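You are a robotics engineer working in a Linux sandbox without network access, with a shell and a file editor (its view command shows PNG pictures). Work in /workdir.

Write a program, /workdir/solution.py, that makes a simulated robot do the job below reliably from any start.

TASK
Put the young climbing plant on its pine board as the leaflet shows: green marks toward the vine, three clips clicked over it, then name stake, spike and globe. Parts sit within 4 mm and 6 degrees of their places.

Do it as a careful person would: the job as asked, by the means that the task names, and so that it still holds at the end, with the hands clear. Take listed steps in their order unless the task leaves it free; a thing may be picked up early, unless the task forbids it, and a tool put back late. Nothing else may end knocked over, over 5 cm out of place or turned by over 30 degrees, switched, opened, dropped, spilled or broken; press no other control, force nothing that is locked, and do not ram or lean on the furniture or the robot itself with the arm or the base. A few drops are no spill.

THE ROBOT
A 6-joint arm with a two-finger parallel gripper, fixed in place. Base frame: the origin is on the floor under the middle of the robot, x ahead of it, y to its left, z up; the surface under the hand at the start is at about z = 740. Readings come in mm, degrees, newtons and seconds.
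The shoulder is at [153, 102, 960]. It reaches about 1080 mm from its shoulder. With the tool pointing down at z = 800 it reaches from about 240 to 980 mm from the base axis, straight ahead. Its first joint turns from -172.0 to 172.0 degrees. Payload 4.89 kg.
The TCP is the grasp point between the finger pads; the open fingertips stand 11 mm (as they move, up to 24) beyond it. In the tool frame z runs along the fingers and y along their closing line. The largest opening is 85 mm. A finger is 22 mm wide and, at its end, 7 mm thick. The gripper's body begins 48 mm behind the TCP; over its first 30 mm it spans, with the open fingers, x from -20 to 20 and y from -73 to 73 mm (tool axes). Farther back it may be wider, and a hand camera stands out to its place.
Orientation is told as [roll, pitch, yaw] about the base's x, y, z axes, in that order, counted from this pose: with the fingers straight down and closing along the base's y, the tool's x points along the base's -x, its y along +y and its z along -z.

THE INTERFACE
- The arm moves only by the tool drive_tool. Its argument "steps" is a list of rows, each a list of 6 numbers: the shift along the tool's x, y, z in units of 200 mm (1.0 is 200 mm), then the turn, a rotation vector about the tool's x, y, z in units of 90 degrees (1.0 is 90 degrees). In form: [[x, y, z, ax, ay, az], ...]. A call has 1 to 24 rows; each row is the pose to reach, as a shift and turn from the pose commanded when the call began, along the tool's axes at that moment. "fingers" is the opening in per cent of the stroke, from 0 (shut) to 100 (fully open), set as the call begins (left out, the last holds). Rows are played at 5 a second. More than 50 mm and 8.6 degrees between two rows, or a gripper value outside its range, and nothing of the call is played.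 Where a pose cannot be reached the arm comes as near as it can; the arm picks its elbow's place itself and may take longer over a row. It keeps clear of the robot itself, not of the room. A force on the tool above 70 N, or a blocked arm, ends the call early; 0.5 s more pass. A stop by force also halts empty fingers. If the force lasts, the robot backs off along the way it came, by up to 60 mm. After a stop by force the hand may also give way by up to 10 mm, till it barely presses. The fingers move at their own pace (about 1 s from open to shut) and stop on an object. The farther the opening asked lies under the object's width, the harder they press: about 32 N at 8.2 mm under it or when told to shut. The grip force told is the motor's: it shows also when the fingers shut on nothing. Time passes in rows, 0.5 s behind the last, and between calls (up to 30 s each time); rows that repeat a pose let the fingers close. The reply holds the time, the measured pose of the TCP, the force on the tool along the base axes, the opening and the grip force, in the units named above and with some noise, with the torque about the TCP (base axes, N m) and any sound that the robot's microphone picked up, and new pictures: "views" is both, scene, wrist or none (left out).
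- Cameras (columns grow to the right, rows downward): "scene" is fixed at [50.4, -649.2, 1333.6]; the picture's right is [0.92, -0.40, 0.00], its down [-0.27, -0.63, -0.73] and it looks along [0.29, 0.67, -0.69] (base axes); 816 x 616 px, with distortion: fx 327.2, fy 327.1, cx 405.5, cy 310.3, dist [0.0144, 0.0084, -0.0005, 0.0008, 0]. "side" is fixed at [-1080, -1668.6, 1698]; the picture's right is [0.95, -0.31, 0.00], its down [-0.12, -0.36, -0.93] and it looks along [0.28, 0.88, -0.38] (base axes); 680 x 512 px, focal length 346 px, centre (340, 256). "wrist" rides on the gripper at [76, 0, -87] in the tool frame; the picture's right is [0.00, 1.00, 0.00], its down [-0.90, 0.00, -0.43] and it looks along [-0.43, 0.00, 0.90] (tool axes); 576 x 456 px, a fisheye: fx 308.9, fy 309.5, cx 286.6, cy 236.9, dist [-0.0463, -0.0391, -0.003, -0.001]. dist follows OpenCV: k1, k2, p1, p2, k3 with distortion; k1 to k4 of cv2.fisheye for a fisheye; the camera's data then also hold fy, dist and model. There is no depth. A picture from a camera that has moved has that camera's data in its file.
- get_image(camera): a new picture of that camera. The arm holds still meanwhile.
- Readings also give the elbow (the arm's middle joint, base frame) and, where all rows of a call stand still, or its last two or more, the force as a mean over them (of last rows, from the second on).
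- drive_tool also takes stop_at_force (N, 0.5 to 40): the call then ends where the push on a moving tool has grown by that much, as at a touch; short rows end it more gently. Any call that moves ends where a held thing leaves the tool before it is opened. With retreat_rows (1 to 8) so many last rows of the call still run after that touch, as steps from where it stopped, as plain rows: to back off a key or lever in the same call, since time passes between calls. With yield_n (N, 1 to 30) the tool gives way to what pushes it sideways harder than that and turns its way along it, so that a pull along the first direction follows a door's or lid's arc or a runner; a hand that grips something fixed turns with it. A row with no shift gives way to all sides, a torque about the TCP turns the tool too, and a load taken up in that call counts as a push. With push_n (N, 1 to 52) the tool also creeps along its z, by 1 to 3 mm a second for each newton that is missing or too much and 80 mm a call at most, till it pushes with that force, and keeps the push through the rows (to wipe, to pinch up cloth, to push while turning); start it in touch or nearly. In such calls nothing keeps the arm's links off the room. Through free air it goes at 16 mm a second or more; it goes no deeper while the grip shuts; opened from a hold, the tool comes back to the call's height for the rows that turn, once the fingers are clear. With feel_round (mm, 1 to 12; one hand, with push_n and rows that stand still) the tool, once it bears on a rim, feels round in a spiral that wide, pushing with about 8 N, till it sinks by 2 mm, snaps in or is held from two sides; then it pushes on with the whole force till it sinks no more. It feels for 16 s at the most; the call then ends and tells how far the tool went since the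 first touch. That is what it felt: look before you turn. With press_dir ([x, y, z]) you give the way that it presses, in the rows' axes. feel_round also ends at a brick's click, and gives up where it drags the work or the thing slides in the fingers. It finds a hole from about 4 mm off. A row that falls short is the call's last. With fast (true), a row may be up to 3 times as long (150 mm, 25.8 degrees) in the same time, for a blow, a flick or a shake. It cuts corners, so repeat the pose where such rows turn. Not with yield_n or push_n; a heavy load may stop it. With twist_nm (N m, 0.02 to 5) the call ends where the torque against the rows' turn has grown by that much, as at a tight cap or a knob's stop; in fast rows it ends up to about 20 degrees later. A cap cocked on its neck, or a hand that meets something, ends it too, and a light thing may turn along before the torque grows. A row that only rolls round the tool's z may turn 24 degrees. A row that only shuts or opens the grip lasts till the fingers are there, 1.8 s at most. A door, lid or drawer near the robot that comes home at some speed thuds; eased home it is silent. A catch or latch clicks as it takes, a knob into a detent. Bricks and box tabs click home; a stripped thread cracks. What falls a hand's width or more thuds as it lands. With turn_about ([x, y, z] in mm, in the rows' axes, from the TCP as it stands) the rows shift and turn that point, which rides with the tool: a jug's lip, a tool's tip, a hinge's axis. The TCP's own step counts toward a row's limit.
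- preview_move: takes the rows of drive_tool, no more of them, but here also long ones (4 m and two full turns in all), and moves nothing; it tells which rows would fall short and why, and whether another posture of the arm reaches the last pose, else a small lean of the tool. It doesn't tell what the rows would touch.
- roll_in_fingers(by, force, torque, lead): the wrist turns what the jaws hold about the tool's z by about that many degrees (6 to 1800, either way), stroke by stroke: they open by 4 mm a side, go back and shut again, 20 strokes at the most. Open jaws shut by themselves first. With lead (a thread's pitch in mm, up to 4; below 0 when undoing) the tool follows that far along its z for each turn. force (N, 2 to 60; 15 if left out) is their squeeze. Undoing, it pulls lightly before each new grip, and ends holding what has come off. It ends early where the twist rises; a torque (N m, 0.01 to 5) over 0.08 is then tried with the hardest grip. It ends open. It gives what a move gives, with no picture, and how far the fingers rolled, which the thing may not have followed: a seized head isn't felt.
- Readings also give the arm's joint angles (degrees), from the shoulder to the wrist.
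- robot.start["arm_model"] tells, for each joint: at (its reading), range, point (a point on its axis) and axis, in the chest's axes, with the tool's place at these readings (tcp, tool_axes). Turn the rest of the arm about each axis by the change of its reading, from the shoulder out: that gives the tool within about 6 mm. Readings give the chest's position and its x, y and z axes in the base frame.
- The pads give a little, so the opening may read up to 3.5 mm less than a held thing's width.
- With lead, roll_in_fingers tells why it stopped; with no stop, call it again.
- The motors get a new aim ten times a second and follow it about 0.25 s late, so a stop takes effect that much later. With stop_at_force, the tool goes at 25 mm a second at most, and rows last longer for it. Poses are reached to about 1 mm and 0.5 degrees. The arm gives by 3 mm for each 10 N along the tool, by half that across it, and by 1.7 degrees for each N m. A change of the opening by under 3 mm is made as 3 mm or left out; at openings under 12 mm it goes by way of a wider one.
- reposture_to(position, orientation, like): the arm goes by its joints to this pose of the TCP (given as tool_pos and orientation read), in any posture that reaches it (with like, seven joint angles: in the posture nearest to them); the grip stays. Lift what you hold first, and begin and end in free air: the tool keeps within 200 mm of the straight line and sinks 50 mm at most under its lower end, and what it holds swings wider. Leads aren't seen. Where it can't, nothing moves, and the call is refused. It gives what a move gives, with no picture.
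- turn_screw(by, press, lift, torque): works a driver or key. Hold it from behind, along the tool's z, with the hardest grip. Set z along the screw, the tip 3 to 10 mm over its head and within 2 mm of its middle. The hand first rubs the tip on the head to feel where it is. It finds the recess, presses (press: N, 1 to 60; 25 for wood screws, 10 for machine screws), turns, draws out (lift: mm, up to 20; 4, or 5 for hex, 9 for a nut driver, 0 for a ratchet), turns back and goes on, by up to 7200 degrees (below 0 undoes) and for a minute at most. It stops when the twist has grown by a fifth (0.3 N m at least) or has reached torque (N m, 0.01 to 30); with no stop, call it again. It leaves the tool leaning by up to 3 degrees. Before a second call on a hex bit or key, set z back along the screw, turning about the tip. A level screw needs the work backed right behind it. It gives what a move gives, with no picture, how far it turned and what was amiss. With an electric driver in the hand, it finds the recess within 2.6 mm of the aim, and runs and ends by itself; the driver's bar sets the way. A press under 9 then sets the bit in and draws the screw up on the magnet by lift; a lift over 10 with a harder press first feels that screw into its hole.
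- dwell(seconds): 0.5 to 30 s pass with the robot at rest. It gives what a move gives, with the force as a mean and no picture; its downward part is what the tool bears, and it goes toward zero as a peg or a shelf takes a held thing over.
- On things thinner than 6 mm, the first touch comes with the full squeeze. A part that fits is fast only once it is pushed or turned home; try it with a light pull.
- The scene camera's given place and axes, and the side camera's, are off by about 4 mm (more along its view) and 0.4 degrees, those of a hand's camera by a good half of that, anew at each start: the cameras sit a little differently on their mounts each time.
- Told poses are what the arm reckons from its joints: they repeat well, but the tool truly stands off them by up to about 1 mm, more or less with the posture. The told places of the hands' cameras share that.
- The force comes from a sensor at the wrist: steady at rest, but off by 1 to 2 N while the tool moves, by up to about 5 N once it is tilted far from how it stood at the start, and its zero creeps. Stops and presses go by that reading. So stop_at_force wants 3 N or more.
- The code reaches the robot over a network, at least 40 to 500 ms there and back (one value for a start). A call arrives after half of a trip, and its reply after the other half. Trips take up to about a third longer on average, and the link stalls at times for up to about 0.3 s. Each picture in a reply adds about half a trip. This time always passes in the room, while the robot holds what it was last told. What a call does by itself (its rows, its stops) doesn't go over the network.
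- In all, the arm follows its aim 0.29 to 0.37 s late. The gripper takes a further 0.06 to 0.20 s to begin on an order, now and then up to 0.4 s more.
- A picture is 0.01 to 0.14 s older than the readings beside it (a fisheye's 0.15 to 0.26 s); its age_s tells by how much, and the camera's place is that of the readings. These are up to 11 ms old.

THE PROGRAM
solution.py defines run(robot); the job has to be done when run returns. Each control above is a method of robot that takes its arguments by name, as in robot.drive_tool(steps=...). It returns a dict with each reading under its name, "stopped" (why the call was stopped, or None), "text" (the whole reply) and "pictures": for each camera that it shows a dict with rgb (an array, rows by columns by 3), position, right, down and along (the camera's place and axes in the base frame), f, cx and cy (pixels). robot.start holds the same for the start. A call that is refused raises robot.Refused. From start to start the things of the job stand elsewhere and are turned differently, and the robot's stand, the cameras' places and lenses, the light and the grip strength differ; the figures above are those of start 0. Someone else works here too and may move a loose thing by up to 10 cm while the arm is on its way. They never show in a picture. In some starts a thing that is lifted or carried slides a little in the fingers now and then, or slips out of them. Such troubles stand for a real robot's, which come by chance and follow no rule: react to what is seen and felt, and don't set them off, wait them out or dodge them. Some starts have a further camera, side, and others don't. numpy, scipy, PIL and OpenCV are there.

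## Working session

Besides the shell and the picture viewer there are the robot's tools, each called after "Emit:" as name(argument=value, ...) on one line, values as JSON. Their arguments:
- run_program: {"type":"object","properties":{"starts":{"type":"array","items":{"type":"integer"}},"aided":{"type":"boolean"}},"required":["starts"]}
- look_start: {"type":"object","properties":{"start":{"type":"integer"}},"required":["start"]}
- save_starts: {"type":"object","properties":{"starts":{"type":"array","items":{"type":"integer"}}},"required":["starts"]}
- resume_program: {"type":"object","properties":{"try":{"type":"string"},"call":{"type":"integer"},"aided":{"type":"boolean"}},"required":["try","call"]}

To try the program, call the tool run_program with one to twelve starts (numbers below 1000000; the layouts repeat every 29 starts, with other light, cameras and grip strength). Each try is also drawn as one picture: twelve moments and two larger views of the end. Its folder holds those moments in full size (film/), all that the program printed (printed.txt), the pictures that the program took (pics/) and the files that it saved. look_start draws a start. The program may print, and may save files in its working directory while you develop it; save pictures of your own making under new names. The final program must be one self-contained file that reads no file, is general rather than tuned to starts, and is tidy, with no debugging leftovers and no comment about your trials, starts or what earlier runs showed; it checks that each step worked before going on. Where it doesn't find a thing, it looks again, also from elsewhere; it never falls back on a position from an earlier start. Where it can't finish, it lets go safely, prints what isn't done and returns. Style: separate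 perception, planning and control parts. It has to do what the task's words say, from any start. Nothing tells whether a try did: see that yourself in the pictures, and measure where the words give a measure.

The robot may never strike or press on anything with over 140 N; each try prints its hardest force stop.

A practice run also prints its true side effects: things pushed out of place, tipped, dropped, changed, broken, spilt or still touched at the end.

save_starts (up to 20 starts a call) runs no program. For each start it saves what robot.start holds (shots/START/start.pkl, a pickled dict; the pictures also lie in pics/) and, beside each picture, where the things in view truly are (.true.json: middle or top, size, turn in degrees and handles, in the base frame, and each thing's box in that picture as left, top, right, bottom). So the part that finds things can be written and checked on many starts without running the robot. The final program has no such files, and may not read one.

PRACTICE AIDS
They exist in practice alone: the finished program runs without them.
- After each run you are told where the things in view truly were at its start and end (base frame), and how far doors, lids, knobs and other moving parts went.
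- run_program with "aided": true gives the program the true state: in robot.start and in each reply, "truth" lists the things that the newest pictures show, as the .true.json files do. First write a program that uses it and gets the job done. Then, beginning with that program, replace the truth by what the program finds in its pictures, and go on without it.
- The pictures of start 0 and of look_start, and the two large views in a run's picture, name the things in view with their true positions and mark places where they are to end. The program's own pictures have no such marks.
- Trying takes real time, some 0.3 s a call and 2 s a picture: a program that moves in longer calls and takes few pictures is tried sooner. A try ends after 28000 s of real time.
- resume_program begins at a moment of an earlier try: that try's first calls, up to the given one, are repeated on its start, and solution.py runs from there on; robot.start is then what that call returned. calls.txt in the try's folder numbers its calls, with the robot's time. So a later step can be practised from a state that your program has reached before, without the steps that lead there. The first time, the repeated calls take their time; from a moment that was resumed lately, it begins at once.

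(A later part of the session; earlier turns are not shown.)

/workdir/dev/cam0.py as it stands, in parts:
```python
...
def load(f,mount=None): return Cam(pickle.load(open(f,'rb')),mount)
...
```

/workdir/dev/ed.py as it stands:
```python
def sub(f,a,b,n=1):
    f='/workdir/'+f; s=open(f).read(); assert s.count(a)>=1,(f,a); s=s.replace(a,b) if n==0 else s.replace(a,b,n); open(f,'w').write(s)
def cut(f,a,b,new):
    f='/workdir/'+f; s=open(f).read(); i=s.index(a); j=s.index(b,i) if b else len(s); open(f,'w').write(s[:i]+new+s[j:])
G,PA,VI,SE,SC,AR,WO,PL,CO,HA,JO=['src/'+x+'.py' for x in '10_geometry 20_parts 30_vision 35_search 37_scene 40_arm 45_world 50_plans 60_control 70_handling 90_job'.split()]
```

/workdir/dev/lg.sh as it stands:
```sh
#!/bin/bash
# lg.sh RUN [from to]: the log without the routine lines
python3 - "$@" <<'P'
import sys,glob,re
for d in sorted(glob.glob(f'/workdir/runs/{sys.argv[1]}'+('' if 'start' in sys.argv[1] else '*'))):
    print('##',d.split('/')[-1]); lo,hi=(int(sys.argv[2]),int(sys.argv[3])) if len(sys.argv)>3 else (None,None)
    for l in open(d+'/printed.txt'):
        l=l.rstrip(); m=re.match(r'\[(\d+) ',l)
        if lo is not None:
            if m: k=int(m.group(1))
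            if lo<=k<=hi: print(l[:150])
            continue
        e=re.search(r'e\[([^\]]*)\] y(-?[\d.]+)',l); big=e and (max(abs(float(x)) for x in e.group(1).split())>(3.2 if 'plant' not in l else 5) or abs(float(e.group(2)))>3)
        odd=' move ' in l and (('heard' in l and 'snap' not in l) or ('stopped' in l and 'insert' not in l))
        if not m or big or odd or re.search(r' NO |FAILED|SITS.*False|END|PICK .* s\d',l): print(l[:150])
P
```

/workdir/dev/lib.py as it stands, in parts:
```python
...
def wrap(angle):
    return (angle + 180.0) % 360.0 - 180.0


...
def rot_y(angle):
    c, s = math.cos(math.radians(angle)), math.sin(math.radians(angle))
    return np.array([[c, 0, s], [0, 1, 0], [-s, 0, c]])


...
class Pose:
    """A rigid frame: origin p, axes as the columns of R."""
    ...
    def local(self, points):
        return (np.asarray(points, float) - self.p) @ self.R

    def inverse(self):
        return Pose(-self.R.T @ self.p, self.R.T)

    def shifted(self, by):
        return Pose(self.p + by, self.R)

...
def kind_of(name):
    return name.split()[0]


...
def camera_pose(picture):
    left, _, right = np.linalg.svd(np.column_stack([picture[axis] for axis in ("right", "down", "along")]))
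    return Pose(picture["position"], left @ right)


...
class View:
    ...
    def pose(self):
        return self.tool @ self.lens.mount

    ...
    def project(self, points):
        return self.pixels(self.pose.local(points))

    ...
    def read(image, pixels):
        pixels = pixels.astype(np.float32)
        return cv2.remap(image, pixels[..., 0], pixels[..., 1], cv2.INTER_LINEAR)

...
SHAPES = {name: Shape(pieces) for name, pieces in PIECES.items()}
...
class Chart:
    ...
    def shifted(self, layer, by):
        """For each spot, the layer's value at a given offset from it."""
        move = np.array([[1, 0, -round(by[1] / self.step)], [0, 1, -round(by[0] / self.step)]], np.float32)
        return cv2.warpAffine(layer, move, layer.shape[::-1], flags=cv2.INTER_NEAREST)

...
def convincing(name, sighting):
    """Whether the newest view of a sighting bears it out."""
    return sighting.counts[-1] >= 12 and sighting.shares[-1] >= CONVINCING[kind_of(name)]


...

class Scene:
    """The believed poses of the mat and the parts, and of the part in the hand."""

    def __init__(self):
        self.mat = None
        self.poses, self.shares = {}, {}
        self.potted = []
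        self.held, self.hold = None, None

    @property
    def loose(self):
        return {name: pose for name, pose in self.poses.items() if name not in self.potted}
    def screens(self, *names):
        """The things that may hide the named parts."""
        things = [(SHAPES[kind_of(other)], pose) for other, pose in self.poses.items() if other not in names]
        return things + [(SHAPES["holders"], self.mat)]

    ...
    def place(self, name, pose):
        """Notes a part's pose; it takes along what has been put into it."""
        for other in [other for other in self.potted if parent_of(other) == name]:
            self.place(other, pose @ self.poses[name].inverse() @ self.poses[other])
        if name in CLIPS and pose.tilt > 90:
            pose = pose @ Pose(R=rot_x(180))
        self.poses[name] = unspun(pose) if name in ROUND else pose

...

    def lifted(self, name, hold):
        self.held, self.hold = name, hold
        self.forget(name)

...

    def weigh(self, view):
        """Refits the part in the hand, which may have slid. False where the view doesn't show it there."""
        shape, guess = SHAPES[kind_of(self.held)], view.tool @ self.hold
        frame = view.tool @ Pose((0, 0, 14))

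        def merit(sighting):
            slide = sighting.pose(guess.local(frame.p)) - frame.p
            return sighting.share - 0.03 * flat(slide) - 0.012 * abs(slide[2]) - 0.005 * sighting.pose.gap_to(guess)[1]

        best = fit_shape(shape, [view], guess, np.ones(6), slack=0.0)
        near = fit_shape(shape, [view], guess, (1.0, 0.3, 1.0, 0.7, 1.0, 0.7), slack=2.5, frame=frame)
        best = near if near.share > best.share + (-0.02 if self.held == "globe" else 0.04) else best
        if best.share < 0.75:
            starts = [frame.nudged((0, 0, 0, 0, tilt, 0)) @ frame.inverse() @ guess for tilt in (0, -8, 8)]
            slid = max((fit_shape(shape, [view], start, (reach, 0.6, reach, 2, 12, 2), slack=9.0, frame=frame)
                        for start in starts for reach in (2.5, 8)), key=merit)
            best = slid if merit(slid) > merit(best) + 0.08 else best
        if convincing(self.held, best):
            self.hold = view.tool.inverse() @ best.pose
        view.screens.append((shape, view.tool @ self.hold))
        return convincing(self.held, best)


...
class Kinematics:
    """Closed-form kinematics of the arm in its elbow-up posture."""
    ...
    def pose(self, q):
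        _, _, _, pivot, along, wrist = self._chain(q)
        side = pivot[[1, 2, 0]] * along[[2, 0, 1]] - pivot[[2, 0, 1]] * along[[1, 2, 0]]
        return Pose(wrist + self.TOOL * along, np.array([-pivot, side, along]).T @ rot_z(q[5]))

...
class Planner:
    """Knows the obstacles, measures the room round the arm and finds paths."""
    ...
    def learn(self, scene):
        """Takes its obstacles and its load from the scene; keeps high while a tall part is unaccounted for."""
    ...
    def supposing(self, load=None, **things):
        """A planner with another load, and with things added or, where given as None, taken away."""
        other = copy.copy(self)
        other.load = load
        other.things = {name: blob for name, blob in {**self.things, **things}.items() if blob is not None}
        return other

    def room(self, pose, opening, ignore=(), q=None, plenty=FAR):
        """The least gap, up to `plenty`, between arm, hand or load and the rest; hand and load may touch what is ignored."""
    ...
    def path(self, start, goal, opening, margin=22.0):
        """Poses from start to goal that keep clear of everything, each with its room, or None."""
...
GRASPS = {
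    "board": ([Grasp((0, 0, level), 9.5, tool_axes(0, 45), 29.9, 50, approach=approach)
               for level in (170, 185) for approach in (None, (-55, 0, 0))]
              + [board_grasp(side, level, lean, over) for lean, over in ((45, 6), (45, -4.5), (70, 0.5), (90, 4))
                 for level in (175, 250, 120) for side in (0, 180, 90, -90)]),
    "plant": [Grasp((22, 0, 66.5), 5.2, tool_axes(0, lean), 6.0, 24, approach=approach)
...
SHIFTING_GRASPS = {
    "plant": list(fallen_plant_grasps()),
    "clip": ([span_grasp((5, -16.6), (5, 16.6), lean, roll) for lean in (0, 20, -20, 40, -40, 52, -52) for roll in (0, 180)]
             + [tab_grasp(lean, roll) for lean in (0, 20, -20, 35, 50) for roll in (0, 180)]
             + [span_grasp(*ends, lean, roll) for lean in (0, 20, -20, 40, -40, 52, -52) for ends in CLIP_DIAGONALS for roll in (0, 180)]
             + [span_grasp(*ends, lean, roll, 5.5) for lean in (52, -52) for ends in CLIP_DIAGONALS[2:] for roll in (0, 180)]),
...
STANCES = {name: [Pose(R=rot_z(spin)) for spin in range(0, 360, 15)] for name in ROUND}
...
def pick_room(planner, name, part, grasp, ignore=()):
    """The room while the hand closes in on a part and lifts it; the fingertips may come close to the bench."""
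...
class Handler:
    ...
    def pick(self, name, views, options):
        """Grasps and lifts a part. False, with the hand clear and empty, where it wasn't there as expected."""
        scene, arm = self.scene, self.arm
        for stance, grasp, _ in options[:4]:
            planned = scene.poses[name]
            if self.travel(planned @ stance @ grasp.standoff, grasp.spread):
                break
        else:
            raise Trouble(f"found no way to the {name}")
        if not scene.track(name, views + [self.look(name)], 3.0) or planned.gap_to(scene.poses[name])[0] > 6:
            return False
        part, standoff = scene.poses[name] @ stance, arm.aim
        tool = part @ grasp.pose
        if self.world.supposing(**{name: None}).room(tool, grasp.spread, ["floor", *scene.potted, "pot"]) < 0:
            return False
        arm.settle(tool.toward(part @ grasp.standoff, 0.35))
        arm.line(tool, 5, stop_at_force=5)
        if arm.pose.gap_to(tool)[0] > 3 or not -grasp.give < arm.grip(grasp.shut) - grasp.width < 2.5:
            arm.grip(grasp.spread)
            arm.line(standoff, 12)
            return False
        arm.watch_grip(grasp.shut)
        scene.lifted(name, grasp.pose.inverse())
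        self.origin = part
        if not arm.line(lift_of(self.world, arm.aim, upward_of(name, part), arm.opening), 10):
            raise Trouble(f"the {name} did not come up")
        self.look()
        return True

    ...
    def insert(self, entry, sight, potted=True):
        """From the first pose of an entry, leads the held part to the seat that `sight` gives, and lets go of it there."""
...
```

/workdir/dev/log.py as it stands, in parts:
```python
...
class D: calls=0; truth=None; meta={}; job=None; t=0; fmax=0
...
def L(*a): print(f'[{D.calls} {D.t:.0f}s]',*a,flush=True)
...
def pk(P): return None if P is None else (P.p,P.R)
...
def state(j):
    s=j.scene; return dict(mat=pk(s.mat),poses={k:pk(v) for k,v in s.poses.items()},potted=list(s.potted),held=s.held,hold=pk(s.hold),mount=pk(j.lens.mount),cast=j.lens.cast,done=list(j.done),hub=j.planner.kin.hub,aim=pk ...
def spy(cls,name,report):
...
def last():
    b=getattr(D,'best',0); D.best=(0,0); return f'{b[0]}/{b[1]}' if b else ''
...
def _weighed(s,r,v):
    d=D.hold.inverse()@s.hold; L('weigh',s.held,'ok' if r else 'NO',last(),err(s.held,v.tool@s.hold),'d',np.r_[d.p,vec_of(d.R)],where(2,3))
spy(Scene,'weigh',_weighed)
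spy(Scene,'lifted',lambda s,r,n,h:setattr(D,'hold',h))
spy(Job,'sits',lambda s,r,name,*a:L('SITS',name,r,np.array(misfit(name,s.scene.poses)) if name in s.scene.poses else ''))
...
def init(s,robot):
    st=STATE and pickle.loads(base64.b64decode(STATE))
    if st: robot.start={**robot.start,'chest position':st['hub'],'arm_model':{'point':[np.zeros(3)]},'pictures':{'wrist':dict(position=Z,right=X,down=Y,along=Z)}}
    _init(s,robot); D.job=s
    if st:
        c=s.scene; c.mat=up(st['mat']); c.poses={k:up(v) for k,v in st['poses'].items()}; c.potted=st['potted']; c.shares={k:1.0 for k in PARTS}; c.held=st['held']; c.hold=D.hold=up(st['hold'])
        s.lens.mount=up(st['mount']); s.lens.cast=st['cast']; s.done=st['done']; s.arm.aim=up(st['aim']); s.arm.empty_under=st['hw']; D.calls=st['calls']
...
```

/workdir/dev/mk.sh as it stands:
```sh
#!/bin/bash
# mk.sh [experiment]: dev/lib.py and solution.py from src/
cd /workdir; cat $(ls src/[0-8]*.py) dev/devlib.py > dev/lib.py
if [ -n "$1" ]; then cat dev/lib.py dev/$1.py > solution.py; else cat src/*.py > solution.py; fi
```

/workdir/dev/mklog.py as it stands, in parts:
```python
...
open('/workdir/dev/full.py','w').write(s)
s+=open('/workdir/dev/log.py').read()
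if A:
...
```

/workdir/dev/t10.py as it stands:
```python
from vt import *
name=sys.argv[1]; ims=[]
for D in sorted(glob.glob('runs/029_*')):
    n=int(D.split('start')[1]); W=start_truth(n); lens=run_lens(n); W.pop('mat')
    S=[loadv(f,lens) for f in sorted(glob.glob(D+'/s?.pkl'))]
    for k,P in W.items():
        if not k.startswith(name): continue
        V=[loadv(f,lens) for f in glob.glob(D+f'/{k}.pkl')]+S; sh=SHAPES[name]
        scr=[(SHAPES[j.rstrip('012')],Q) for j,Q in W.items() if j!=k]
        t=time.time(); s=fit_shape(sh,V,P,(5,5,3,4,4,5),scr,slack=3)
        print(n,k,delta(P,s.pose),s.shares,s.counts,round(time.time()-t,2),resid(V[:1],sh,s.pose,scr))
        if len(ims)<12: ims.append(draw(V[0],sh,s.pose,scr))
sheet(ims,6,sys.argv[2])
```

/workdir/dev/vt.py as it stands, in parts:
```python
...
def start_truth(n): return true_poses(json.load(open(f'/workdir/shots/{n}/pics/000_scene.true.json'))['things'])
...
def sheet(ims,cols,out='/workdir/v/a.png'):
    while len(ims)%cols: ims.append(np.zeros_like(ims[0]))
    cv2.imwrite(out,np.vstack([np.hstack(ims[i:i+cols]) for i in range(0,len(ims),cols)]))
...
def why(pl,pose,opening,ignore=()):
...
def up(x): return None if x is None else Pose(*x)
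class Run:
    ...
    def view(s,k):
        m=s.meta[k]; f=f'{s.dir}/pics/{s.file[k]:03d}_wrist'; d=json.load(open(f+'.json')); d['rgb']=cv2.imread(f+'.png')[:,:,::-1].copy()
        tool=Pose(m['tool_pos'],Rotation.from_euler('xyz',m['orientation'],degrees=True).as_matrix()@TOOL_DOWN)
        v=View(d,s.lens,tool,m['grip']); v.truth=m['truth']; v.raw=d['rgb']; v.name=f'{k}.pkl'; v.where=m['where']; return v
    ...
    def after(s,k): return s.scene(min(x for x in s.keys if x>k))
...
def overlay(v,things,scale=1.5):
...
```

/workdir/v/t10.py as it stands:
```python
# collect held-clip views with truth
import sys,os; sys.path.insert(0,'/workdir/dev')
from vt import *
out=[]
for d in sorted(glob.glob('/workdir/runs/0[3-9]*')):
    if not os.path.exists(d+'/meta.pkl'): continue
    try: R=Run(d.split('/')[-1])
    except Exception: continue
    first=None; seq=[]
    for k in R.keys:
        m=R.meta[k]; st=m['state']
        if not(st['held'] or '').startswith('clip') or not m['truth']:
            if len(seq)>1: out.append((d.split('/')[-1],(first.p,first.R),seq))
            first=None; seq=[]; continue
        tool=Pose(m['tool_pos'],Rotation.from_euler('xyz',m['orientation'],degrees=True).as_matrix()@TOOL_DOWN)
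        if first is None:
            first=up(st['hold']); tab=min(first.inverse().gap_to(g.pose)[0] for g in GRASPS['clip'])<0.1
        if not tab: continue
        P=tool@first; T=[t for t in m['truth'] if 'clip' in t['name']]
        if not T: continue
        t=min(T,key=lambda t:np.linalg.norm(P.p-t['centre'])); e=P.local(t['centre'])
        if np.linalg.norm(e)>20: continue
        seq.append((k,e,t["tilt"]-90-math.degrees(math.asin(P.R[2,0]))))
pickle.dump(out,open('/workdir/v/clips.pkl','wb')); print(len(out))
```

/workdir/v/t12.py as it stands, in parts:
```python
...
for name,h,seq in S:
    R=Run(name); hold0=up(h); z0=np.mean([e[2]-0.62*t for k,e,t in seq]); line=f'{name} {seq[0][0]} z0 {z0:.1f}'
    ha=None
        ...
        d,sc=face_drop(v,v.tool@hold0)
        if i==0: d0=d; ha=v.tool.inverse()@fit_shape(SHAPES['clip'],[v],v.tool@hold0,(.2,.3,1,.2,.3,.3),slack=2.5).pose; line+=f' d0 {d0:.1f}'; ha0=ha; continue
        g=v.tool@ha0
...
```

```bash
cd /workdir && python3 v/t10.py && cat > v/t13.py <<'E'
import sys; sys.path.insert(0,'/workdir/dev')
from vt import *
S=[s for s in pickle.load(open('/workdir/v/clips.pkl','rb')) if s[0][:3]>'033']
def tab_drop(view,clip,least,most):
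    drops=np.arange(least,most,0.1)
    slopes=[]
    for edge in (7,-7):
        points=np.stack(np.broadcast_arrays(-21.0,np.linspace(-3.5,3.5,8)[:,None],edge-drops),axis=-1)
        above,below=(np.log(view.read(view.rgb,view.project(clip(points+side*Z))).mean(axis=0)+14) for side in (.3,-.3))
        slopes.append(np.linalg.norm(above-below,axis=1))
    sc=slopes[0]*slopes[1]
    return drops[np.argmax(sc)],np.sqrt(sc.max())
X_=[];ims=[]
for name,h,seq in S:
    R=Run(name); hold0=up(h); z0=np.mean([e[2]-0.62*t for k,e,t in seq]); line=f'{name} {seq[0][0]} z0 {z0:.1f}'
    for i,(k,e,t) in enumerate(seq[:6]):
        v=R.view(k); 
        if i==0: d0,sc=tab_drop(v,v.tool@hold0,-1.5,1.5); line+=f' d0 {d0:.1f}'; continue
        d,sc=tab_drop(v,v.tool@hold0,d0-.8,d0+5)
        tt=np.mean([t2 for _,_,t2 in seq[1:] if abs(t2-t)<1.6])
        tb=-2.84*(d-d0)
        X_.append((d-d0,tt,e[2]-z0,d0,z0)); line+=f' | {tt:.1f}: {tb:.1f} s{sc:.2f}'
        if abs(tb-tt)>3:
            c=v.project((v.tool@hold0)((-21,0,0))); A=np.array([[5,0,150-5*c[0]],[0,5,150-5*c[1]]]); im=cv2.warpAffine(np.ascontiguousarray(v.raw[:,:,::-1]),A,(300,300),flags=cv2.INTER_CUBIC)
            for z in (7,-7):
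                p=v.project((v.tool@hold0)((-21,0,z-d)))@A[:,:2].T+A[:,2]; cv2.circle(im,tuple(p.astype(int)),2,(0,0,255),-1)
            cv2.putText(im,f'{name} {k} {tt:.0f} {tb:.0f}',(2,12),0,.42,(255,0,255),1); ims.append(im)
    print(line)
x=np.array(X_); print(np.polyfit(x[:,0],x[:,1],1),np.polyfit(x[:,0],x[:,2],1)); r=x[:,1]+2.84*x[:,0]; print(r.std(),np.abs(r).max(), np.corrcoef(x[:,3],x[:,4])[0,1],x[:,3].mean(),x[:,4].mean(),x[:,4].std())
if ims: sheet(ims[:12],4)
E
python3 v/t13.py
```

```text
54
034_start2 114 z0 0.5 d0 0.4 | 0.2: -0.3 s0.70 | 0.2: -0.9 s0.39 | 0.2: -0.3 s0.35
034_start2 182 z0 0.6 d0 0.2 | 0.6: 0.0 s0.70 | 0.6: 0.0 s0.56 | 0.6: 0.0 s0.38
034_start2 251 z0 1.3 d0 -0.5 | 0.3: -0.3 s0.76 | 0.3: -0.3 s0.63 | 0.3: -0.3 s0.49
034_start3 136 z0 0.5 d0 0.1 | 0.2: -0.3 s0.73 | 0.2: -1.7 s0.36 | 0.2: -1.1 s0.45
034_start3 245 z0 0.7 d0 -0.4 | 0.1: -0.0 s0.80 | 0.1: -0.0 s0.58 | 0.1: -0.6 s0.33
034_start5 115 z0 0.2 d0 0.5 | -0.3: -0.3 s0.68 | -0.3: -1.1 s0.31 | -0.3: -1.1 s0.28
034_start5 159 z0 0.7 d0 -0.3 | 0.3: -0.9 s0.56 | 0.3: -0.9 s0.52 | 0.3: 0.0 s0.32
038_start3 223 z0 1.1 d0 -0.4 | -10.3: -8.2 s0.76 | -10.3: -8.2 s0.65 | -10.3: -8.2 s0.40
040_start2 116 z0 0.9 d0 -0.1 | -0.2: 0.0 s0.73 | -0.2: 0.0 s0.28 | -0.2: 0.0 s0.42
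040_start2 182 z0 1.7 d0 -0.6 | 0.0: -0.3 s0.71 | 0.0: -0.0 s0.60 | 0.0: -0.3 s0.51
040_start2 249 z0 1.4 d0 -0.5 | 0.4: -0.3 s0.80 | 0.4: -0.6 s0.67 | 0.4: -0.6 s0.47
040_start4 116 z0 0.2 d0 -0.1 | -0.1: -0.6 s0.49 | -0.1: -0.6 s0.51 | -0.1: -0.9 s0.39
040_start5 98 z0 1.1 d0 -0.4 | 0.1: -0.9 s0.84 | 0.1: -1.7 s0.32 | 0.1: -0.9 s0.50
040_start5 142 z0 0.4 d0 0.2 | -3.8: -4.3 s0.66 | -3.8: -4.8 s0.70 | -3.8: -4.8 s0.37
040_start5 214 z0 0.6 d0 -0.1 | 0.7: -0.6 s0.74 | 0.7: -0.6 s0.61 | 0.7: -1.1 s0.31
040_start6 141 z0 0.7 d0 1.1 | -0.2: 2.0 s0.71 | -4.3: -4.8 s0.72 | -4.3: -4.5 s0.49
040_start6 189 z0 0.6 d0 -0.5 | -0.0: -1.1 s0.85 | -0.0: -1.1 s0.80 | -0.0: -6.8 s0.43
040_start6 233 z0 0.3 d0 0.1 | 0.5: -0.3 s0.88 | 0.5: -0.3 s0.74 | 0.5: -0.6 s0.57
040_start8 117 z0 1.2 d0 -0.5 | -4.0: -3.1 s0.68 | -4.0: -3.4 s0.38 | -4.0: -4.3 s0.29
040_start8 185 z0 0.9 d0 0.0 | -2.9: -1.7 s0.52 | -2.9: -1.7 s0.44 | -2.9: -2.0 s0.32
040_start8 252 z0 0.9 d0 -0.1 | -3.6: -2.0 s0.70 | -3.6: -2.3 s0.61 | -3.6: -2.3 s0.38
052_start1 113 z0 0.1 d0 -0.1 | 0.2: 0.0 s0.94 | 0.2: -0.3 s0.59 | 0.2: -0.3 s0.43
052_start1 158 z0 -0.0 d0 0.4 | -2.3: -2.0 s0.92 | -2.3: -2.3 s0.86 | -2.3: -2.3 s0.36
052_start10 157 z0 1.4 d0 0.2 | -3.1: -2.3 s0.63 | -3.1: -2.3 s0.44 | -3.1: -2.0 s0.32
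052_start10 229 z0 2.1 d0 -0.3 | -0.2: 0.0 s0.59 | -0.2: 0.0 s0.47 | -4.1: -2.8 s0.28 | -4.1: -2.8 s0.52 | -4.1: -2.8 s0.26
052_start10 325 z0 1.2 d0 0.3 | -2.2: -1.4 s0.56 | -2.2: -1.4 s0.50 | -2.2: -1.4 s0.27
052_start11 93 z0 1.1 d0 -0.1 | 0.1: 0.0 s0.74 | 0.1: -0.3 s0.47 | 0.1: -0.3 s0.33
052_start11 161 z0 1.0 d0 -0.7 | 0.3: -0.6 s0.66 | 0.3: -0.6 s0.53 | 0.3: -0.9 s0.40
052_start11 228 z0 1.1 d0 -0.2 | -0.3: -0.3 s0.84 | -0.3: -0.3 s0.61 | -0.3: -0.6 s0.33
052_start12 112 z0 -0.4 d0 0.8 | -2.8: -2.8 s0.65 | -2.8: -3.4 s0.31 | -2.8: -3.1 s0.33
052_start12 156 z0 0.9 d0 -0.5 | 0.2: -0.3 s0.81 | 0.2: -0.3 s0.66 | 0.2: -0.6 s0.42
052_start12 208 z0 2.0 d0 -0.5 | -0.8: -0.0 s0.83 | -0.8: -0.0 s0.75 | -0.8: -0.0 s0.63
052_start3 135 z0 -0.0 d0 0.0 | -7.3: -7.1 s0.77 | -7.3: -7.1 s0.52 | -7.3: -7.7 s0.65 | -7.3: -7.7 s0.55 | -7.3: -7.7 s0.61
052_start3 270 z0 0.5 d0 0.1 | -2.3: -2.0 s0.86 | -2.3: -2.0 s0.64 | -2.3: -2.3 s0.38
052_start3 337 z0 -0.3 d0 0.9 | -0.5: -0.9 s0.61 | -0.5: -1.1 s0.53 | -0.5: -1.1 s0.27
052_start4 115 z0 0.3 d0 -0.4 | -0.1: -1.4 s0.60 | -0.1: -0.3 s0.33 | -0.1: -1.4 s0.30
052_start4 185 z0 0.5 d0 -0.5 | -4.1: -3.1 s0.59 | -4.1: -3.1 s0.55 | -4.1: -4.3 s0.28
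052_start4 258 z0 0.4 d0 -0.3 | 0.2: -0.9 s0.52 | 0.2: -1.1 s0.47 | 0.2: -1.1 s0.27
052_start7 150 z0 1.7 d0 -0.4 | -2.4: -2.0 s0.69 | -2.4: -2.0 s0.50 | -2.4: -2.6 s0.37
052_start7 196 z0 1.6 d0 -0.2 | -0.3: -0.3 s0.63 | -0.3: 0.3 s0.46 | -0.3: -0.9 s0.40
052_start7 263 z0 1.3 d0 -0.4 | -0.1: -0.3 s0.70 | -0.1: -0.3 s0.66 | -0.1: -1.1 s0.44
052_start9 114 z0 1.4 d0 -0.7 | -0.0: -0.3 s0.63 | -0.0: -0.9 s0.30 | -0.0: -0.9 s0.46
052_start9 179 z0 1.1 d0 -0.6 | 0.0: -0.3 s0.58 | 0.0: -0.0 s0.59 | 0.0: -0.6 s0.33
052_start9 240 z0 0.7 d0 -0.2 | 0.1: -0.6 s0.72 | 0.1: -0.6 s0.65 | 0.1: -0.6 s0.40
[-3.01  0.33] [-1.87  0.19]
1.003942788253716 6.782089058440272 -0.5550016825869685 -0.12132352941176348 0.8311818704962102 0.5913519969778922
```

```bash
cd /workdir/dev && cat > /tmp/e.py <<'E'
from ed import *
sub(SC,'''class Scene:
    """The believed''','''def tab_drop(view, clip, least, most):
    """How far the end face of a clip's tab is seen below its place."""
    drops, merit = np.arange(least, most, 0.1), 1.0
    for edge in (7, -7):
        points = np.stack(np.broadcast_arrays(-21.0, np.linspace(-3.5, 3.5, 8)[:, None], edge - drops), axis=-1)
        above, below = (view.read(view.rgb, view.project(clip(points + side * Z))).mean(axis=0) + 14 for side in (0.3, -0.3))
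        merit = merit * np.linalg.norm(np.log(above / below), axis=1)
    return drops[np.argmax(merit)]


class Scene:
    """The believed''')
sub(SC,'''        self.held, self.hold = None, None

    @property''','''        self.held, self.hold = None, None
        self.by_tab, self.level_hold = False, None

    @property''')
sub(SC,'''    def lifted(self, name, hold):
        self.held, self.hold = name, hold
''','''    def lifted(self, name, hold, by_tab):
        self.held, self.hold = name, hold
        self.by_tab, self.level_hold = by_tab, None
''')
cut(SC,'    def weigh(self, view):','        shape, guess = SHAPES[kind_of(self.held)], view.tool','''    def weigh(self, view):
        """Refits the part in the hand, which may have slid."""
        self.hold = self._drooped_hold(view) if self.by_tab else self._fitted_hold(view)
        view.screens.append((SHAPES[kind_of(self.held)], view.tool @ self.hold))

    def _drooped_hold(self, view):
        """A clip that is held by its tab comes up level; after that it can only droop, round a line behind the tab."""
        if self.level_hold is None:
            self.level_hold = self.hold @ Pose(-tab_drop(view, view.tool @ self.hold, -1.0, 1.0) * Z)
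        drop = max(tab_drop(view, view.tool @ self.level_hold, -1.0, 5.0) - 0.1, 0.0)
        return self.level_hold @ Pose(-1.85 * drop * Z, rot_y(3.0 * drop))

    def _fitted_hold(self, view):
''')
cut(SC,'        if convincing(self.held, best):\n            self.hold = view',None,'''        return view.tool.inverse() @ best.pose if convincing(self.held, best) else self.hold
''')
sub(HA,'scene.lifted(name, grasp.pose.inverse())','scene.lifted(name, grasp.pose.inverse(), grasp in GRASPS["clip"])')
sub('dev/log.py',"L('weigh',s.held,'ok' if r else 'NO',last(),","L('weigh',s.held,last(),")
sub('dev/log.py',"lambda s,r,n,h:setattr","lambda s,r,n,h,t:setattr")
sub('dev/log.py',"hw=j.arm.empty_under,","hw=j.arm.empty_under,tab=(s.by_tab,pk(s.level_hold)),")
sub('dev/log.py',"c.hold=D.hold=up(st['hold'])","c.hold=D.hold=up(st['hold']); c.by_tab,c.level_hold=st.get('tab',(0,None))[0],up(st.get('tab',(0,None))[1])")
E
python3 /tmp/e.py && cd .. && dev/mk.sh && dev/lg.sh 052_start1 197 260 | head -40; ls runs/052_start1 runs/052_start1/film
```

```text
Traceback (most recent call last):
  File "/tmp/e.py", line 1, in <module>
    from ed import *
ModuleNotFoundError: No module named 'ed'
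ls: cannot access 'runs/052_start1': No such file or directory
ls: cannot access 'runs/052_start1/film': No such file or directory
```

```bash
cd /workdir && cat > v/t14.py <<'E'
import sys; sys.path.insert(0,'/workdir/dev')
from vt import *
R=Run('052_start1'); ks=[k for k in R.keys if 195<=k<=215]; print(ks)
ims=[]
for k in ks[1:5]:
    v=R.view(k); s=R.after(k); ims.append(overlay(v,[(SHAPES['clip'],s.poses['clip 2'])],1.0))
sheet(ims,2)
s=R.after(ks[-2]); P=s.poses['pot'].inverse()@s.poses['clip 2']; print(P.p,P.R)
E
python3 v/t14.py
```

```text
[195, 197, 199, 202, 205, 209, 211, 213, 215]
[-23.54  63.75 129.67] [[ 0.49  0.85  0.2 ]
 [-0.75  0.53 -0.4 ]
 [-0.45  0.04  0.89]]
```

View /workdir/v/a.png

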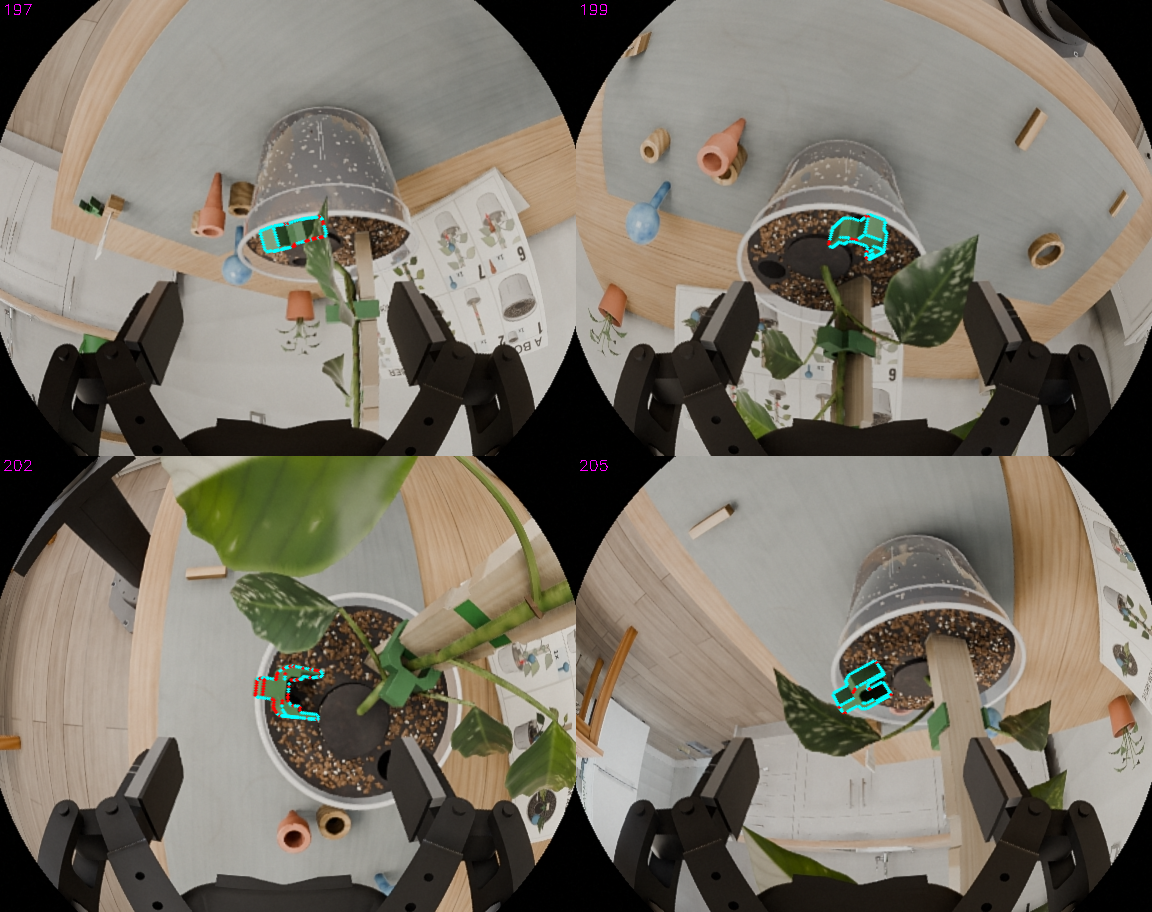

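```bash
cd /workdir/dev && PYTHONPATH=/workdir/dev python3 /tmp/e.py && cd .. && dev/mk.sh && cat > v/t15.py <<'E'
import sys; sys.path.insert(0,'/workdir/dev')
from vt import *
def diag(R,k,name):
    s=R.after(k); st=pickle.load(open(f'/workdir/shots/{R.n%29}/start.pkl','rb')); pl=Planner(Kinematics(st)); pl.learn(s); part=s.poses[name]; o=pl.supposing(**{name:None}); kind=kind_of(name)
    print('part',part.p,part.tilt,'mat',s.mat.local(part.p),'floor',pl.floor)
    for tag,G in (('n',GRASPS[kind]),('s',SHIFTING_GRASPS.get(kind,[]))):
        for i,g in enumerate(G):
            best=max(STANCES.get(name,[Pose()]),key=lambda st:(pick_room(pl,name,part@st,g),o.room(part@st@g.pose,g.spread)))
            t=part@best@g.pose
            print(tag,i,f'{pick_room(pl,name,part@best,g):.1f} down {t.R[2,2]:.2f} |',why(o,t,g.spread),'|',why(o,part@best@g.standoff,g.spread),'|',why(o,t.shifted(30*Z),g.spread))
if __name__=='__main__': diag(Run(sys.argv[1]),int(sys.argv[2]),sys.argv[3])
E
python3 v/t15.py 052_start1 213 'clip 2'; ls -d runs/052*
```

```text
part [725.97   0.18 878.8 ] 26.55955661497902 mat [-19.02 -49.01 129.79] floor 749.0
n 0 -inf down -0.95 | pot:12 plant:-7 | plant:5 | plant:-6
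n 1 -inf down -0.98 | pot:13 plant:-10 | plant:-3 | plant:-7
n 2 -inf down -0.90 | pot:11 plant:-4 | plant:15 | plant:-2
n 3 -inf down -1.00 | pot:12 plant:-13 | plant:-6 | plant:-9
s 0 -inf down -0.89 | pot:1 board:-41 plant:-45 clip 1:4 | board:-27 plant:-28 | board:-42 plant:-37
s 1 -inf down -0.89 | pot:1 board:-41 plant:-45 clip 1:4 | board:-27 plant:-28 | board:-42 plant:-37
s 2 -inf down -0.99 | pot:1 board:-11 plant:-44 | board:-12 plant:-32 | board:-11 plant:-34
s 3 -inf down -0.99 | pot:1 board:-11 plant:-44 | board:-12 plant:-32 | board:-11 plant:-34
s 4 -inf down -0.69 | pot:-1 board:-46 plant:-31 clip 1:-11 | board:-18 plant:-31 clip 1:1 | board:-45 plant:-24 clip 1:8
s 5 -inf down -0.69 | pot:-1 board:-46 plant:-31 clip 1:-11 | board:-18 plant:-31 clip 1:1 | board:-45 plant:-24 clip 1:8
s 6 -inf down -0.97 | pot:2 plant:-15 | plant:-7 | plant:-15
s 7 -inf down -0.97 | pot:2 board:-2 plant:-15 | board:7 plant:-7 | board:-2 plant:-15
s 8 -inf down -0.40 | base:11 self:11 pot:-2 board:-26 plant:-45 clip 1:-20 | kin None | kin [  2.  76.   8.  23. 126. -21.]
s 9 -inf down -0.40 | pot:-6 board:-26 plant:-45 clip 1:-20 | kin None | kin [  2.  76.   8.  23. 126. 159.]
s 10 -inf down -0.90 | pot:2 plant:-7 | plant:-2 | plant:-7
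s 11 -inf down -0.90 | pot:2 plant:-7 | plant:-2 | plant:-7
s 12 -inf down -0.20 | kin None | kin None | kin None
s 13 -inf down -0.20 | kin None | kin None | kin None
s 14 -inf down -0.89 | pot:5 board:-45 plant:-46 | board:-37 plant:-46 | board:-45 plant:-37
s 15 -inf down -0.89 | pot:5 board:-45 plant:-46 clip 1:11 | board:-37 plant:-46 | board:-45 plant:-37
s 16 -inf down -0.99 | pot:9 board:9 plant:-23 | board:5 plant:-19 | board:9 plant:-19
s 17 -inf down -0.99 | pot:9 board:-9 plant:-23 | board:-10 plant:-19 | board:-8 plant:-19
s 18 -inf down -0.69 | pot:6 board:-44 plant:-34 clip 1:-10 | board:-27 plant:-15 clip 1:11 | board:-45 plant:-29 clip 1:11
s 19 -inf down -0.69 | pot:6 board:-44 plant:-34 clip 1:3 | board:-27 plant:-15 clip 1:11 | board:-45 plant:-29 clip 1:13
s 20 -inf down -0.99 | pot:13 plant:-11 | plant:-3 | plant:-7
s 21 -inf down -0.99 | pot:13 board:4 plant:-7 | board:12 plant:-3 | board:4 plant:-7
s 22 -inf down -0.92 | pot:11 plant:-4 | plant:12 | plant:-5
s 23 -inf down -0.92 | pot:11 plant:-7 | plant:12 | plant:-5
s 24 -inf down -0.89 | pot:4 board:-41 plant:-45 clip 1:-6 | board:-27 plant:-25 clip 1:-0 | board:-40 plant:-34 clip 1:3
s 25 -inf down -0.89 | kin [ -4.  43.  66.  89. 108. 171.] | kin [ -3.  45.  54.  79. 107. 172.] | kin [ -4.  42.  63.  85. 108. 171.]
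s 26 -inf down -0.89 | pot:2 board:-41 plant:-45 clip 1:-7 | board:-27 plant:-25 clip 1:-0 | board:-40 plant:-34 clip 1:-0
s 27 -inf down -0.89 | pot:2 board:-41 plant:-45 clip 1:-7 | board:-27 plant:-25 clip 1:-0 | board:-40 plant:-34 clip 1:-0
s 28 -inf down -0.89 | pot:4 board:-44 plant:-43 clip 1:-5 | board:-29 plant:-30 clip 1:-5 | board:-43 plant:-43 clip 1:-5
s 29 -inf down -0.89 | pot:4 board:-44 plant:-43 clip 1:-5 | board:-29 plant:-30 clip 1:-5 | board:-43 plant:-43 clip 1:-5
s 30 -inf down -0.89 | pot:3 board:-46 plant:-45 clip 1:-2 | board:-30 plant:-36 clip 1:-4 | board:-45 plant:-44 clip 1:-2
s 31 -inf down -0.89 | pot:3 board:-46 plant:-45 clip 1:-2 | board:-30 plant:-36 clip 1:-4 | board:-45 plant:-44 clip 1:-2
s 32 -inf down -0.97 | pot:5 board:-27 plant:-42 clip 1:10 | board:-26 plant:-28 | board:-27 plant:-26 clip 1:12
s 33 -inf down -0.97 | pot:5 board:-27 plant:-42 clip 1:10 | board:-26 plant:-28 | board:-27 plant:-26 clip 1:12
s 34 -inf down -0.72 | pot:3 board:-27 plant:-41 clip 1:-13 | board:-48 plant:-28 clip 1:-7 | board:-28 plant:-45 clip 1:-7
s 35 -inf down -0.72 | pot:3 board:-27 plant:-41 clip 1:-13 | board:-48 plant:-28 clip 1:-7 | board:-28 plant:-45 clip 1:-7
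s 36 -inf down -0.92 | pot:5 board:-15 plant:-18 clip 1:4 | board:-15 plant:-13 clip 1:8 | board:-15 plant:-21 clip 1:3
s 37 -inf down -0.92 | pot:5 board:-15 plant:-18 clip 1:4 | board:-8 plant:-13 clip 1:8 | board:-15 plant:-21 clip 1:3
s 38 -inf down -0.78 | pot:2 board:-28 plant:-19 clip 1:-7 | board:-15 plant:-29 clip 1:-7 | board:-28 plant:-23 clip 1:-9
s 39 -inf down -0.78 | pot:2 board:-28 plant:-19 clip 1:-7 | board:-13 plant:-29 clip 1:-7 | board:-28 plant:-23 clip 1:-9
s 40 -inf down -0.71 | pot:3 board:-29 plant:-44 clip 1:-14 | kin None | board:-30 plant:-28 clip 1:-5
s 41 -inf down -0.71 | kin [ -4.  59.  38.  56. 109. 178.] | kin None | kin [ -4.  58.  35.  52. 109. 178.]
s 42 -inf down -0.96 | pot:5 board:-6 plant:-29 clip 1:8 | board:-5 plant:-7 | board:-6 plant:-10 clip 1:8
s 43 -inf down -0.96 | pot:5 board:-9 plant:-29 clip 1:8 | board:-3 plant:-8 | board:-8 plant:-10 clip 1:8
s 44 -inf down -0.76 | pot:3 board:-40 plant:-43 clip 1:-9 | board:-12 plant:-43 clip 1:-7 | board:-38 plant:-42 clip 1:-8
s 45 -inf down -0.76 | pot:3 board:-40 plant:-43 clip 1:-9 | board:-12 plant:-43 clip 1:-7 | board:-38 plant:-42 clip 1:-8
s 46 -inf down -0.90 | pot:3 board:-8 plant:-15 clip 1:4 | board:-12 plant:-6 clip 1:13 | board:-9 plant:-6 clip 1:2
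s 47 -inf down -0.90 | pot:3 board:2 plant:-15 clip 1:4 | board:9 plant:-1 clip 1:13 | board:1 plant:-3 clip 1:2
s 48 -inf down -0.93 | pot:5 board:10 plant:-31 | plant:-23 | board:9 plant:-27
s 49 -inf down -0.93 | pot:5 board:-6 plant:-31 | board:-4 plant:-23 | board:-6 plant:-27
s 50 -inf down -0.47 | pot:2 board:-44 plant:-34 clip 1:-15 | board:-11 plant:-6 clip 1:-6 | board:-43 plant:-34 clip 1:-9
s 51 -inf down -0.47 | base:13 self:13 pot:-1 board:-44 plant:-34 clip 1:-15 | base:14 self:14 board:-11 plant:-6 clip 1:-6 | base:13 self:13 board:-43 plant:-34 clip 1:-9
s 52 -inf down -0.84 | pot:5 board:9 plant:-9 | plant:-2 | board:9 plant:-12
s 53 -inf down -0.84 | kin [  -2.   28.  105.  154.  115. -176.] | kin [   1.   22.  105.  147.  116. -173.] | kin [  -2.   26.  103.  150.  115. -176.]
s 54 -inf down -0.57 | pot:1 board:-15 plant:-19 clip 1:-14 | board:-8 plant:-4 clip 1:-4 | board:-14 plant:-8 clip 1:-11
s 55 -inf down -0.57 | pot:1 board:-11 plant:-19 clip 1:-14 | board:-8 plant:-4 clip 1:-4 | board:-11 plant:-11 clip 1:-11
s 56 -inf down -0.44 | kin None | kin None | kin None
s 57 -inf down -0.44 | kin None | kin None | kin None
s 58 -inf down -0.90 | pot:5 board:0 plant:-6 | plant:14 | board:1 plant:-3
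s 59 -inf down -0.90 | pot:5 plant:-6 | plant:14 | plant:1
s 60 -inf down -0.53 | kin None | kin None | kin None
s 61 -inf down -0.53 | kin None | kin None | kin None
s 62 1.4 down -0.80 | pot:3 board:14 plant:1 |  | board:14 plant:8 clip 1:15
s 63 1.4 down -0.80 | pot:3 plant:1 |  | clip 1:15
s 64 -inf down -0.86 | pot:2 plant:-26 | plant:-17 | plant:-27
s 65 -inf down -0.86 | pot:2 board:8 plant:-26 | plant:-17 | board:7 plant:-27
s 66 -inf down -0.28 | pot:0 board:-31 plant:-17 clip 1:-4 | base:10 pot:8 board:-7 plant:-5 clip 1:7 | board:-31 plant:-17 clip 1:-8
s 67 -inf down -0.28 | base:-4 self:-4 pot:-6 board:-31 plant:-17 clip 1:-4 | base:-2 self:-2 board:-7 plant:-5 | base:-4 self:-4 board:-31 plant:-17 clip 1:-8
s 68 -inf down -0.74 | pot:2 plant:-6 | plant:0 | plant:-11
s 69 -inf down -0.74 | kin [ -1.  29. 113. 176. 116. 178.] | kin [   2.   22.  115.  170.  117. -179.] | kin [ -1.  26. 112. 172. 116. 178.]
s 70 -inf down -0.41 | pot:1 board:-8 plant:-9 clip 1:-3 | board:-7 plant:4 clip 1:3 | board:-7 plant:-10 clip 1:-10
s 71 -inf down -0.41 | pot:1 board:-10 plant:-9 clip 1:-3 | board:-7 plant:4 clip 1:3 | board:-9 plant:-10 clip 1:-10
s 72 -inf down -0.25 | kin None | kin None | kin None
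s 73 -inf down -0.25 | kin None | kin None | kin None
s 74 -inf down -0.82 | pot:5 plant:-6 |  | plant:7
s 75 -inf down -0.82 | pot:5 plant:-6 |  | plant:7
s 76 -inf down -0.36 | kin None | kin None | kin None
s 77 -inf down -0.36 | kin None | kin None | kin None
s 78 1.6 down -0.69 | pot:3 plant:2 |  | 
s 79 1.6 down -0.69 | pot:3 plant:2 |  | 
s 80 -inf down -0.74 | pot:1 plant:-4 | plant:1 | plant:-10
s 81 -inf down -0.74 | kin [ -1.  29. 113. 176. 116. 178.] | kin [   2.   21.  115.  170.  117. -179.] | kin [ -1.  26. 112. 172. 116. 178.]
s 82 -inf down -0.41 | pot:0 board:-8 plant:-10 clip 1:-4 | board:-6 plant:7 clip 1:5 | board:-7 plant:-11 clip 1:-9
s 83 -inf down -0.41 | pot:0 board:-9 plant:-10 clip 1:-4 | board:-6 plant:7 clip 1:5 | board:-7 plant:-11 clip 1:-9
s 84 -inf down -0.36 | kin None | kin None | kin None
s 85 -inf down -0.36 | kin None | kin None | kin None
s 86 2.9 down -0.69 | pot:3 plant:3 |  | 
s 87 2.9 down -0.69 | pot:3 plant:3 |  | 
runs/052_start1
runs/052_start10
runs/052_start11
runs/052_start12
runs/052_start3
runs/052_start4
runs/052_start7
runs/052_start9
```

```bash
cd /workdir && dev/lg.sh 052_start10 400 440 | cut -c1-140 | head -24; python3 v/t15.py 052_start10 $(python3 -c "
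import pickle;m=pickle.load(open('runs/052_start10/meta.pkl','rb'));print([k for k in m if isinstance(k,int)][-2])") spike
```

```text
## 052_start10
[402 789s]  move line<pick<pick F [-1.1 -0.7  0.7] w 48.3 g 0.0 p [924.7, -131.9, 831.0]
[403 792s]  move grip<pick<pick F [-1.1 -0.7  0.9] w 28.5 g 11.9 p [924.7, -131.8, 831.1]
[404 793s]  move line<pick<pick F [-1.3 -0.3  0.8] w 23.7 g 0.1 p [925.0, -131.3, 879.5] stopped in row 5: the held thing left the tool; the
spike: it slipped out of the fingers
[405 795s]  move grip<get_clear_of_dropped<recover F [-1.2 -0.9  0.7] w 37.6 g 0.0 p [925.0, -131.3, 879.4]
[413 805s] find spike NO 0.57/7  search<locate
[413 805s] FALLEN spike NO 0.5/6  search<locate
[419 826s] find spike ok 0.83/73 e[-0.2 -0.3 -5.5] y0.0 t95/95 refind<search
[421 833s] track spike ok 0.95/135 e[-1.7 -1.7 -1.7] y0.0 t96/95 look_closely<locate
[427 844s] track spike ok 0.82/70 e[-1.1  1.4 -3.1] y0.0 t95/95 refind<locate
spike: the spike cannot be grasped where it is
[430 854s] track pot ok 0.8/151 e[-0.9  0.3 -1. ] y0.6 t0/0 look_closely<locate
[432 858s] track pot ok 0.84/119 e[-0.9  0.2 -1. ] y0.6 t0/0 look_closely<locate
[434 862s] track spike ok 0.89/136 e[ 0.4 -0.3 -3.7] y0.0 t95/95 look_closely<locate
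[440 874s] track spike ok 0.81/82 e[ 0.3 -0.3 -4. ] y0.0 t95/95 refind<locate
[440 874s] FALLEN spike NO 0.79/84  refind<locate
spike: the spike cannot be grasped where it is
part [ 926.02 -140.07  762.13] 96.79500858032955 mat [ 125.15 -234.78   13.15] floor 749.0
n 0 -inf down -0.62 | kin None | kin None | kin None
n 1 -inf down -0.47 | kin None | kin None | kin None
n 2 -inf down -0.62 | kin None | kin None | kin None
n 3 -inf down -0.47 | kin None | kin None | kin None
s 0 -inf down -0.62 | kin None | kin None | kin None
s 1 -inf down -0.62 | kin None | kin None | kin None
s 2 -inf down -0.86 | base:-30 self:-12 plant:-37 clip 2:-31 | kin None | base:-12 plant:-40 clip 2:-25
s 3 -inf down -0.86 | base:-68 self:-12 | kin None | base:-50
s 4 -inf down -0.23 | kin None | kin None | kin None
s 5 -inf down -0.23 | kin None | kin None | kin None
s 6 -inf down -1.00 | base:-5 self:0 | plant:-13 | base:12 plant:-7
s 7 -inf down -1.00 | base:-10 self:0 | plant:-13 | base:7 plant:-7
s 8 -inf down 0.12 | kin None | kin None | kin None
s 9 -inf down 0.12 | kin None | kin None | kin None
s 10 -inf down -0.89 | base:-2 self:-11 |  | plant:-2
s 11 -inf down -0.89 | base:-2 self:-11 |  | plant:-2
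```

```bash
cd /workdir && cat > v/t16.py <<'E'
import sys; sys.path.insert(0,'/workdir/dev')
from vt import *
for n in range(29):
    T=json.load(open(f'/workdir/shots/{n}/pics/000_scene.true.json'))['things']; M=start_truth(n)['mat']
    out=[]
    for t in T:
        if not any(k in t['name'] for k in ('nursery','pine','climbing','name','spike','globe','clip','mat')):
            c=t.get('centre') or t.get('top'); out.append(f"{t['name'][:14]} {M.local(c).round(0)} {t.get('size')} y{wrap(t.get('yaw',0)-M.yaw):.0f}")
    print(n,M.p[:2].round(0),round(M.yaw),'|',' ; '.join(out))
E
python3 v/t16.py | cut -c1-220; ls runs/052_start10/film | head -20
```

```text
0 [ 536. -278.] -1 | staking kit bo [-0. -1. 12.] [840.0, 320.0, 43.0] y-90 ; staking leafle [ 371. -130.  124.] [420.0, 193.0, 265.0] y-103
1 [704.  50.] 44 | staking kit bo [ 1. -0. 12.] [840.0, 320.0, 43.0] y-90
2 [659. -58.] 45 | staking kit bo [-1. -0. 12.] [840.0, 320.0, 43.0] y-90
3 [ 717. -102.] 43 | fern green pot [493. 571.  89.] [145.0, 128.0, 184.0] y92 ; grey glazed po [491. 567.  31.] [88.0, 88.0, 80.0] y92
4 [697. -34.] 47 | staking kit bo [ 2.  0. 12.] [840.0, 320.0, 43.0] y-90
5 [664. -57.] 45 | 
6 [715. -43.] 45 | 
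7 [ 687. -119.] 0 | staking kit bo [ 0. -1. 12.] [840.0, 320.0, 43.0] y-90
8 [681. -79.] 47 | 
9 [690. 284.] 0 | staking kit bo [ 3.  0. 12.] [840.0, 320.0, 43.0] y-90
10 [673. -68.] 47 | staking kit bo [-0. -0. 12.] [840.0, 320.0, 43.0] y-90
11 [730. -59.] 46 | staking kit bo [-0. -1. 12.] [840.0, 320.0, 43.0] y-90
12 [ 529. -160.] 0 | 
13 [ 734. -132.] 44 | 
14 [ 529. -260.] 0 | staking kit bo [ 1.  0. 12.] [840.0, 320.0, 43.0] y-90
15 [629. -22.] 45 | staking kit bo [ 1.  1. 12.] [840.0, 320.0, 43.0] y-90
16 [558. 186.] 47 | staking kit bo [ 3.  1. 12.] [840.0, 320.0, 43.0] y-90
17 [425. 469.] 47 | staking kit bo [-1. -1. 12.] [840.0, 320.0, 43.0] y-90
18 [ 429. -560.] 0 | 
19 [670. -66.] 44 | 
20 [ 735. -128.] 45 | staking kit bo [ 1.  1. 12.] [840.0, 320.0, 43.0] y-90
21 [ 796. -116.] 45 | staking kit bo [-0. -1. 12.] [840.0, 320.0, 43.0] y-90
22 [533. -66.] 1 | 
23 [700. -22.] 45 | 
24 [661. -70.] 47 | 
25 [683. -67.] 44 | staking kit bo [ 0.  0. 12.] [840.0, 320.0, 43.0] y-90
26 [ 531. -164.] 2 | staking kit bo [ 1.  0. 12.] [840.0, 320.0, 43.0] y-90
27 [722. -48.] 45 | staking kit bo [ 3.  1. 12.] [840.0, 320.0, 43.0] y-90
28 [558. 191.] 45 | 
00_0s.png
01_47s.png
02_89s.png
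03_117s.png
04_165s.png
05_209s.png
06_293s.png
07_364s.png
08_505s.png
09_632s.png
10_826s.png
11_916s.png
```

```bash
cd /workdir && cat > v/t17.py <<'E'
import sys; sys.path.insert(0,'/workdir/dev')
from vt import *
ims=[]
for n in range(29):
    d=json.load(open(f'/workdir/shots/{n}/pics/000_scene.json')); im=cv2.imread(f'/workdir/shots/{n}/pics/000_scene.png'); M=start_truth(n)['mat']; C=camera_pose(d)
    # bench strip behind the mat, seen on a plane 80 mm up
    u,w=np.meshgrid(np.linspace(600,-600,300),np.linspace(600,100,125)); P=M(np.stack([w,u,0*u+20],-1)); L=C.local(P); px=(d['f']*L[...,:2]/L[...,2:]+(d['cx'],d['cy'])).astype(np.float32)
    o=cv2.remap(im,px[...,0],px[...,1],cv2.INTER_LINEAR); cv2.putText(o,str(n),(2,14),0,.5,(255,0,255),1); ims.append(o)
sheet(ims,5)
E
python3 v/t17.py
```

```text
(no output)
```

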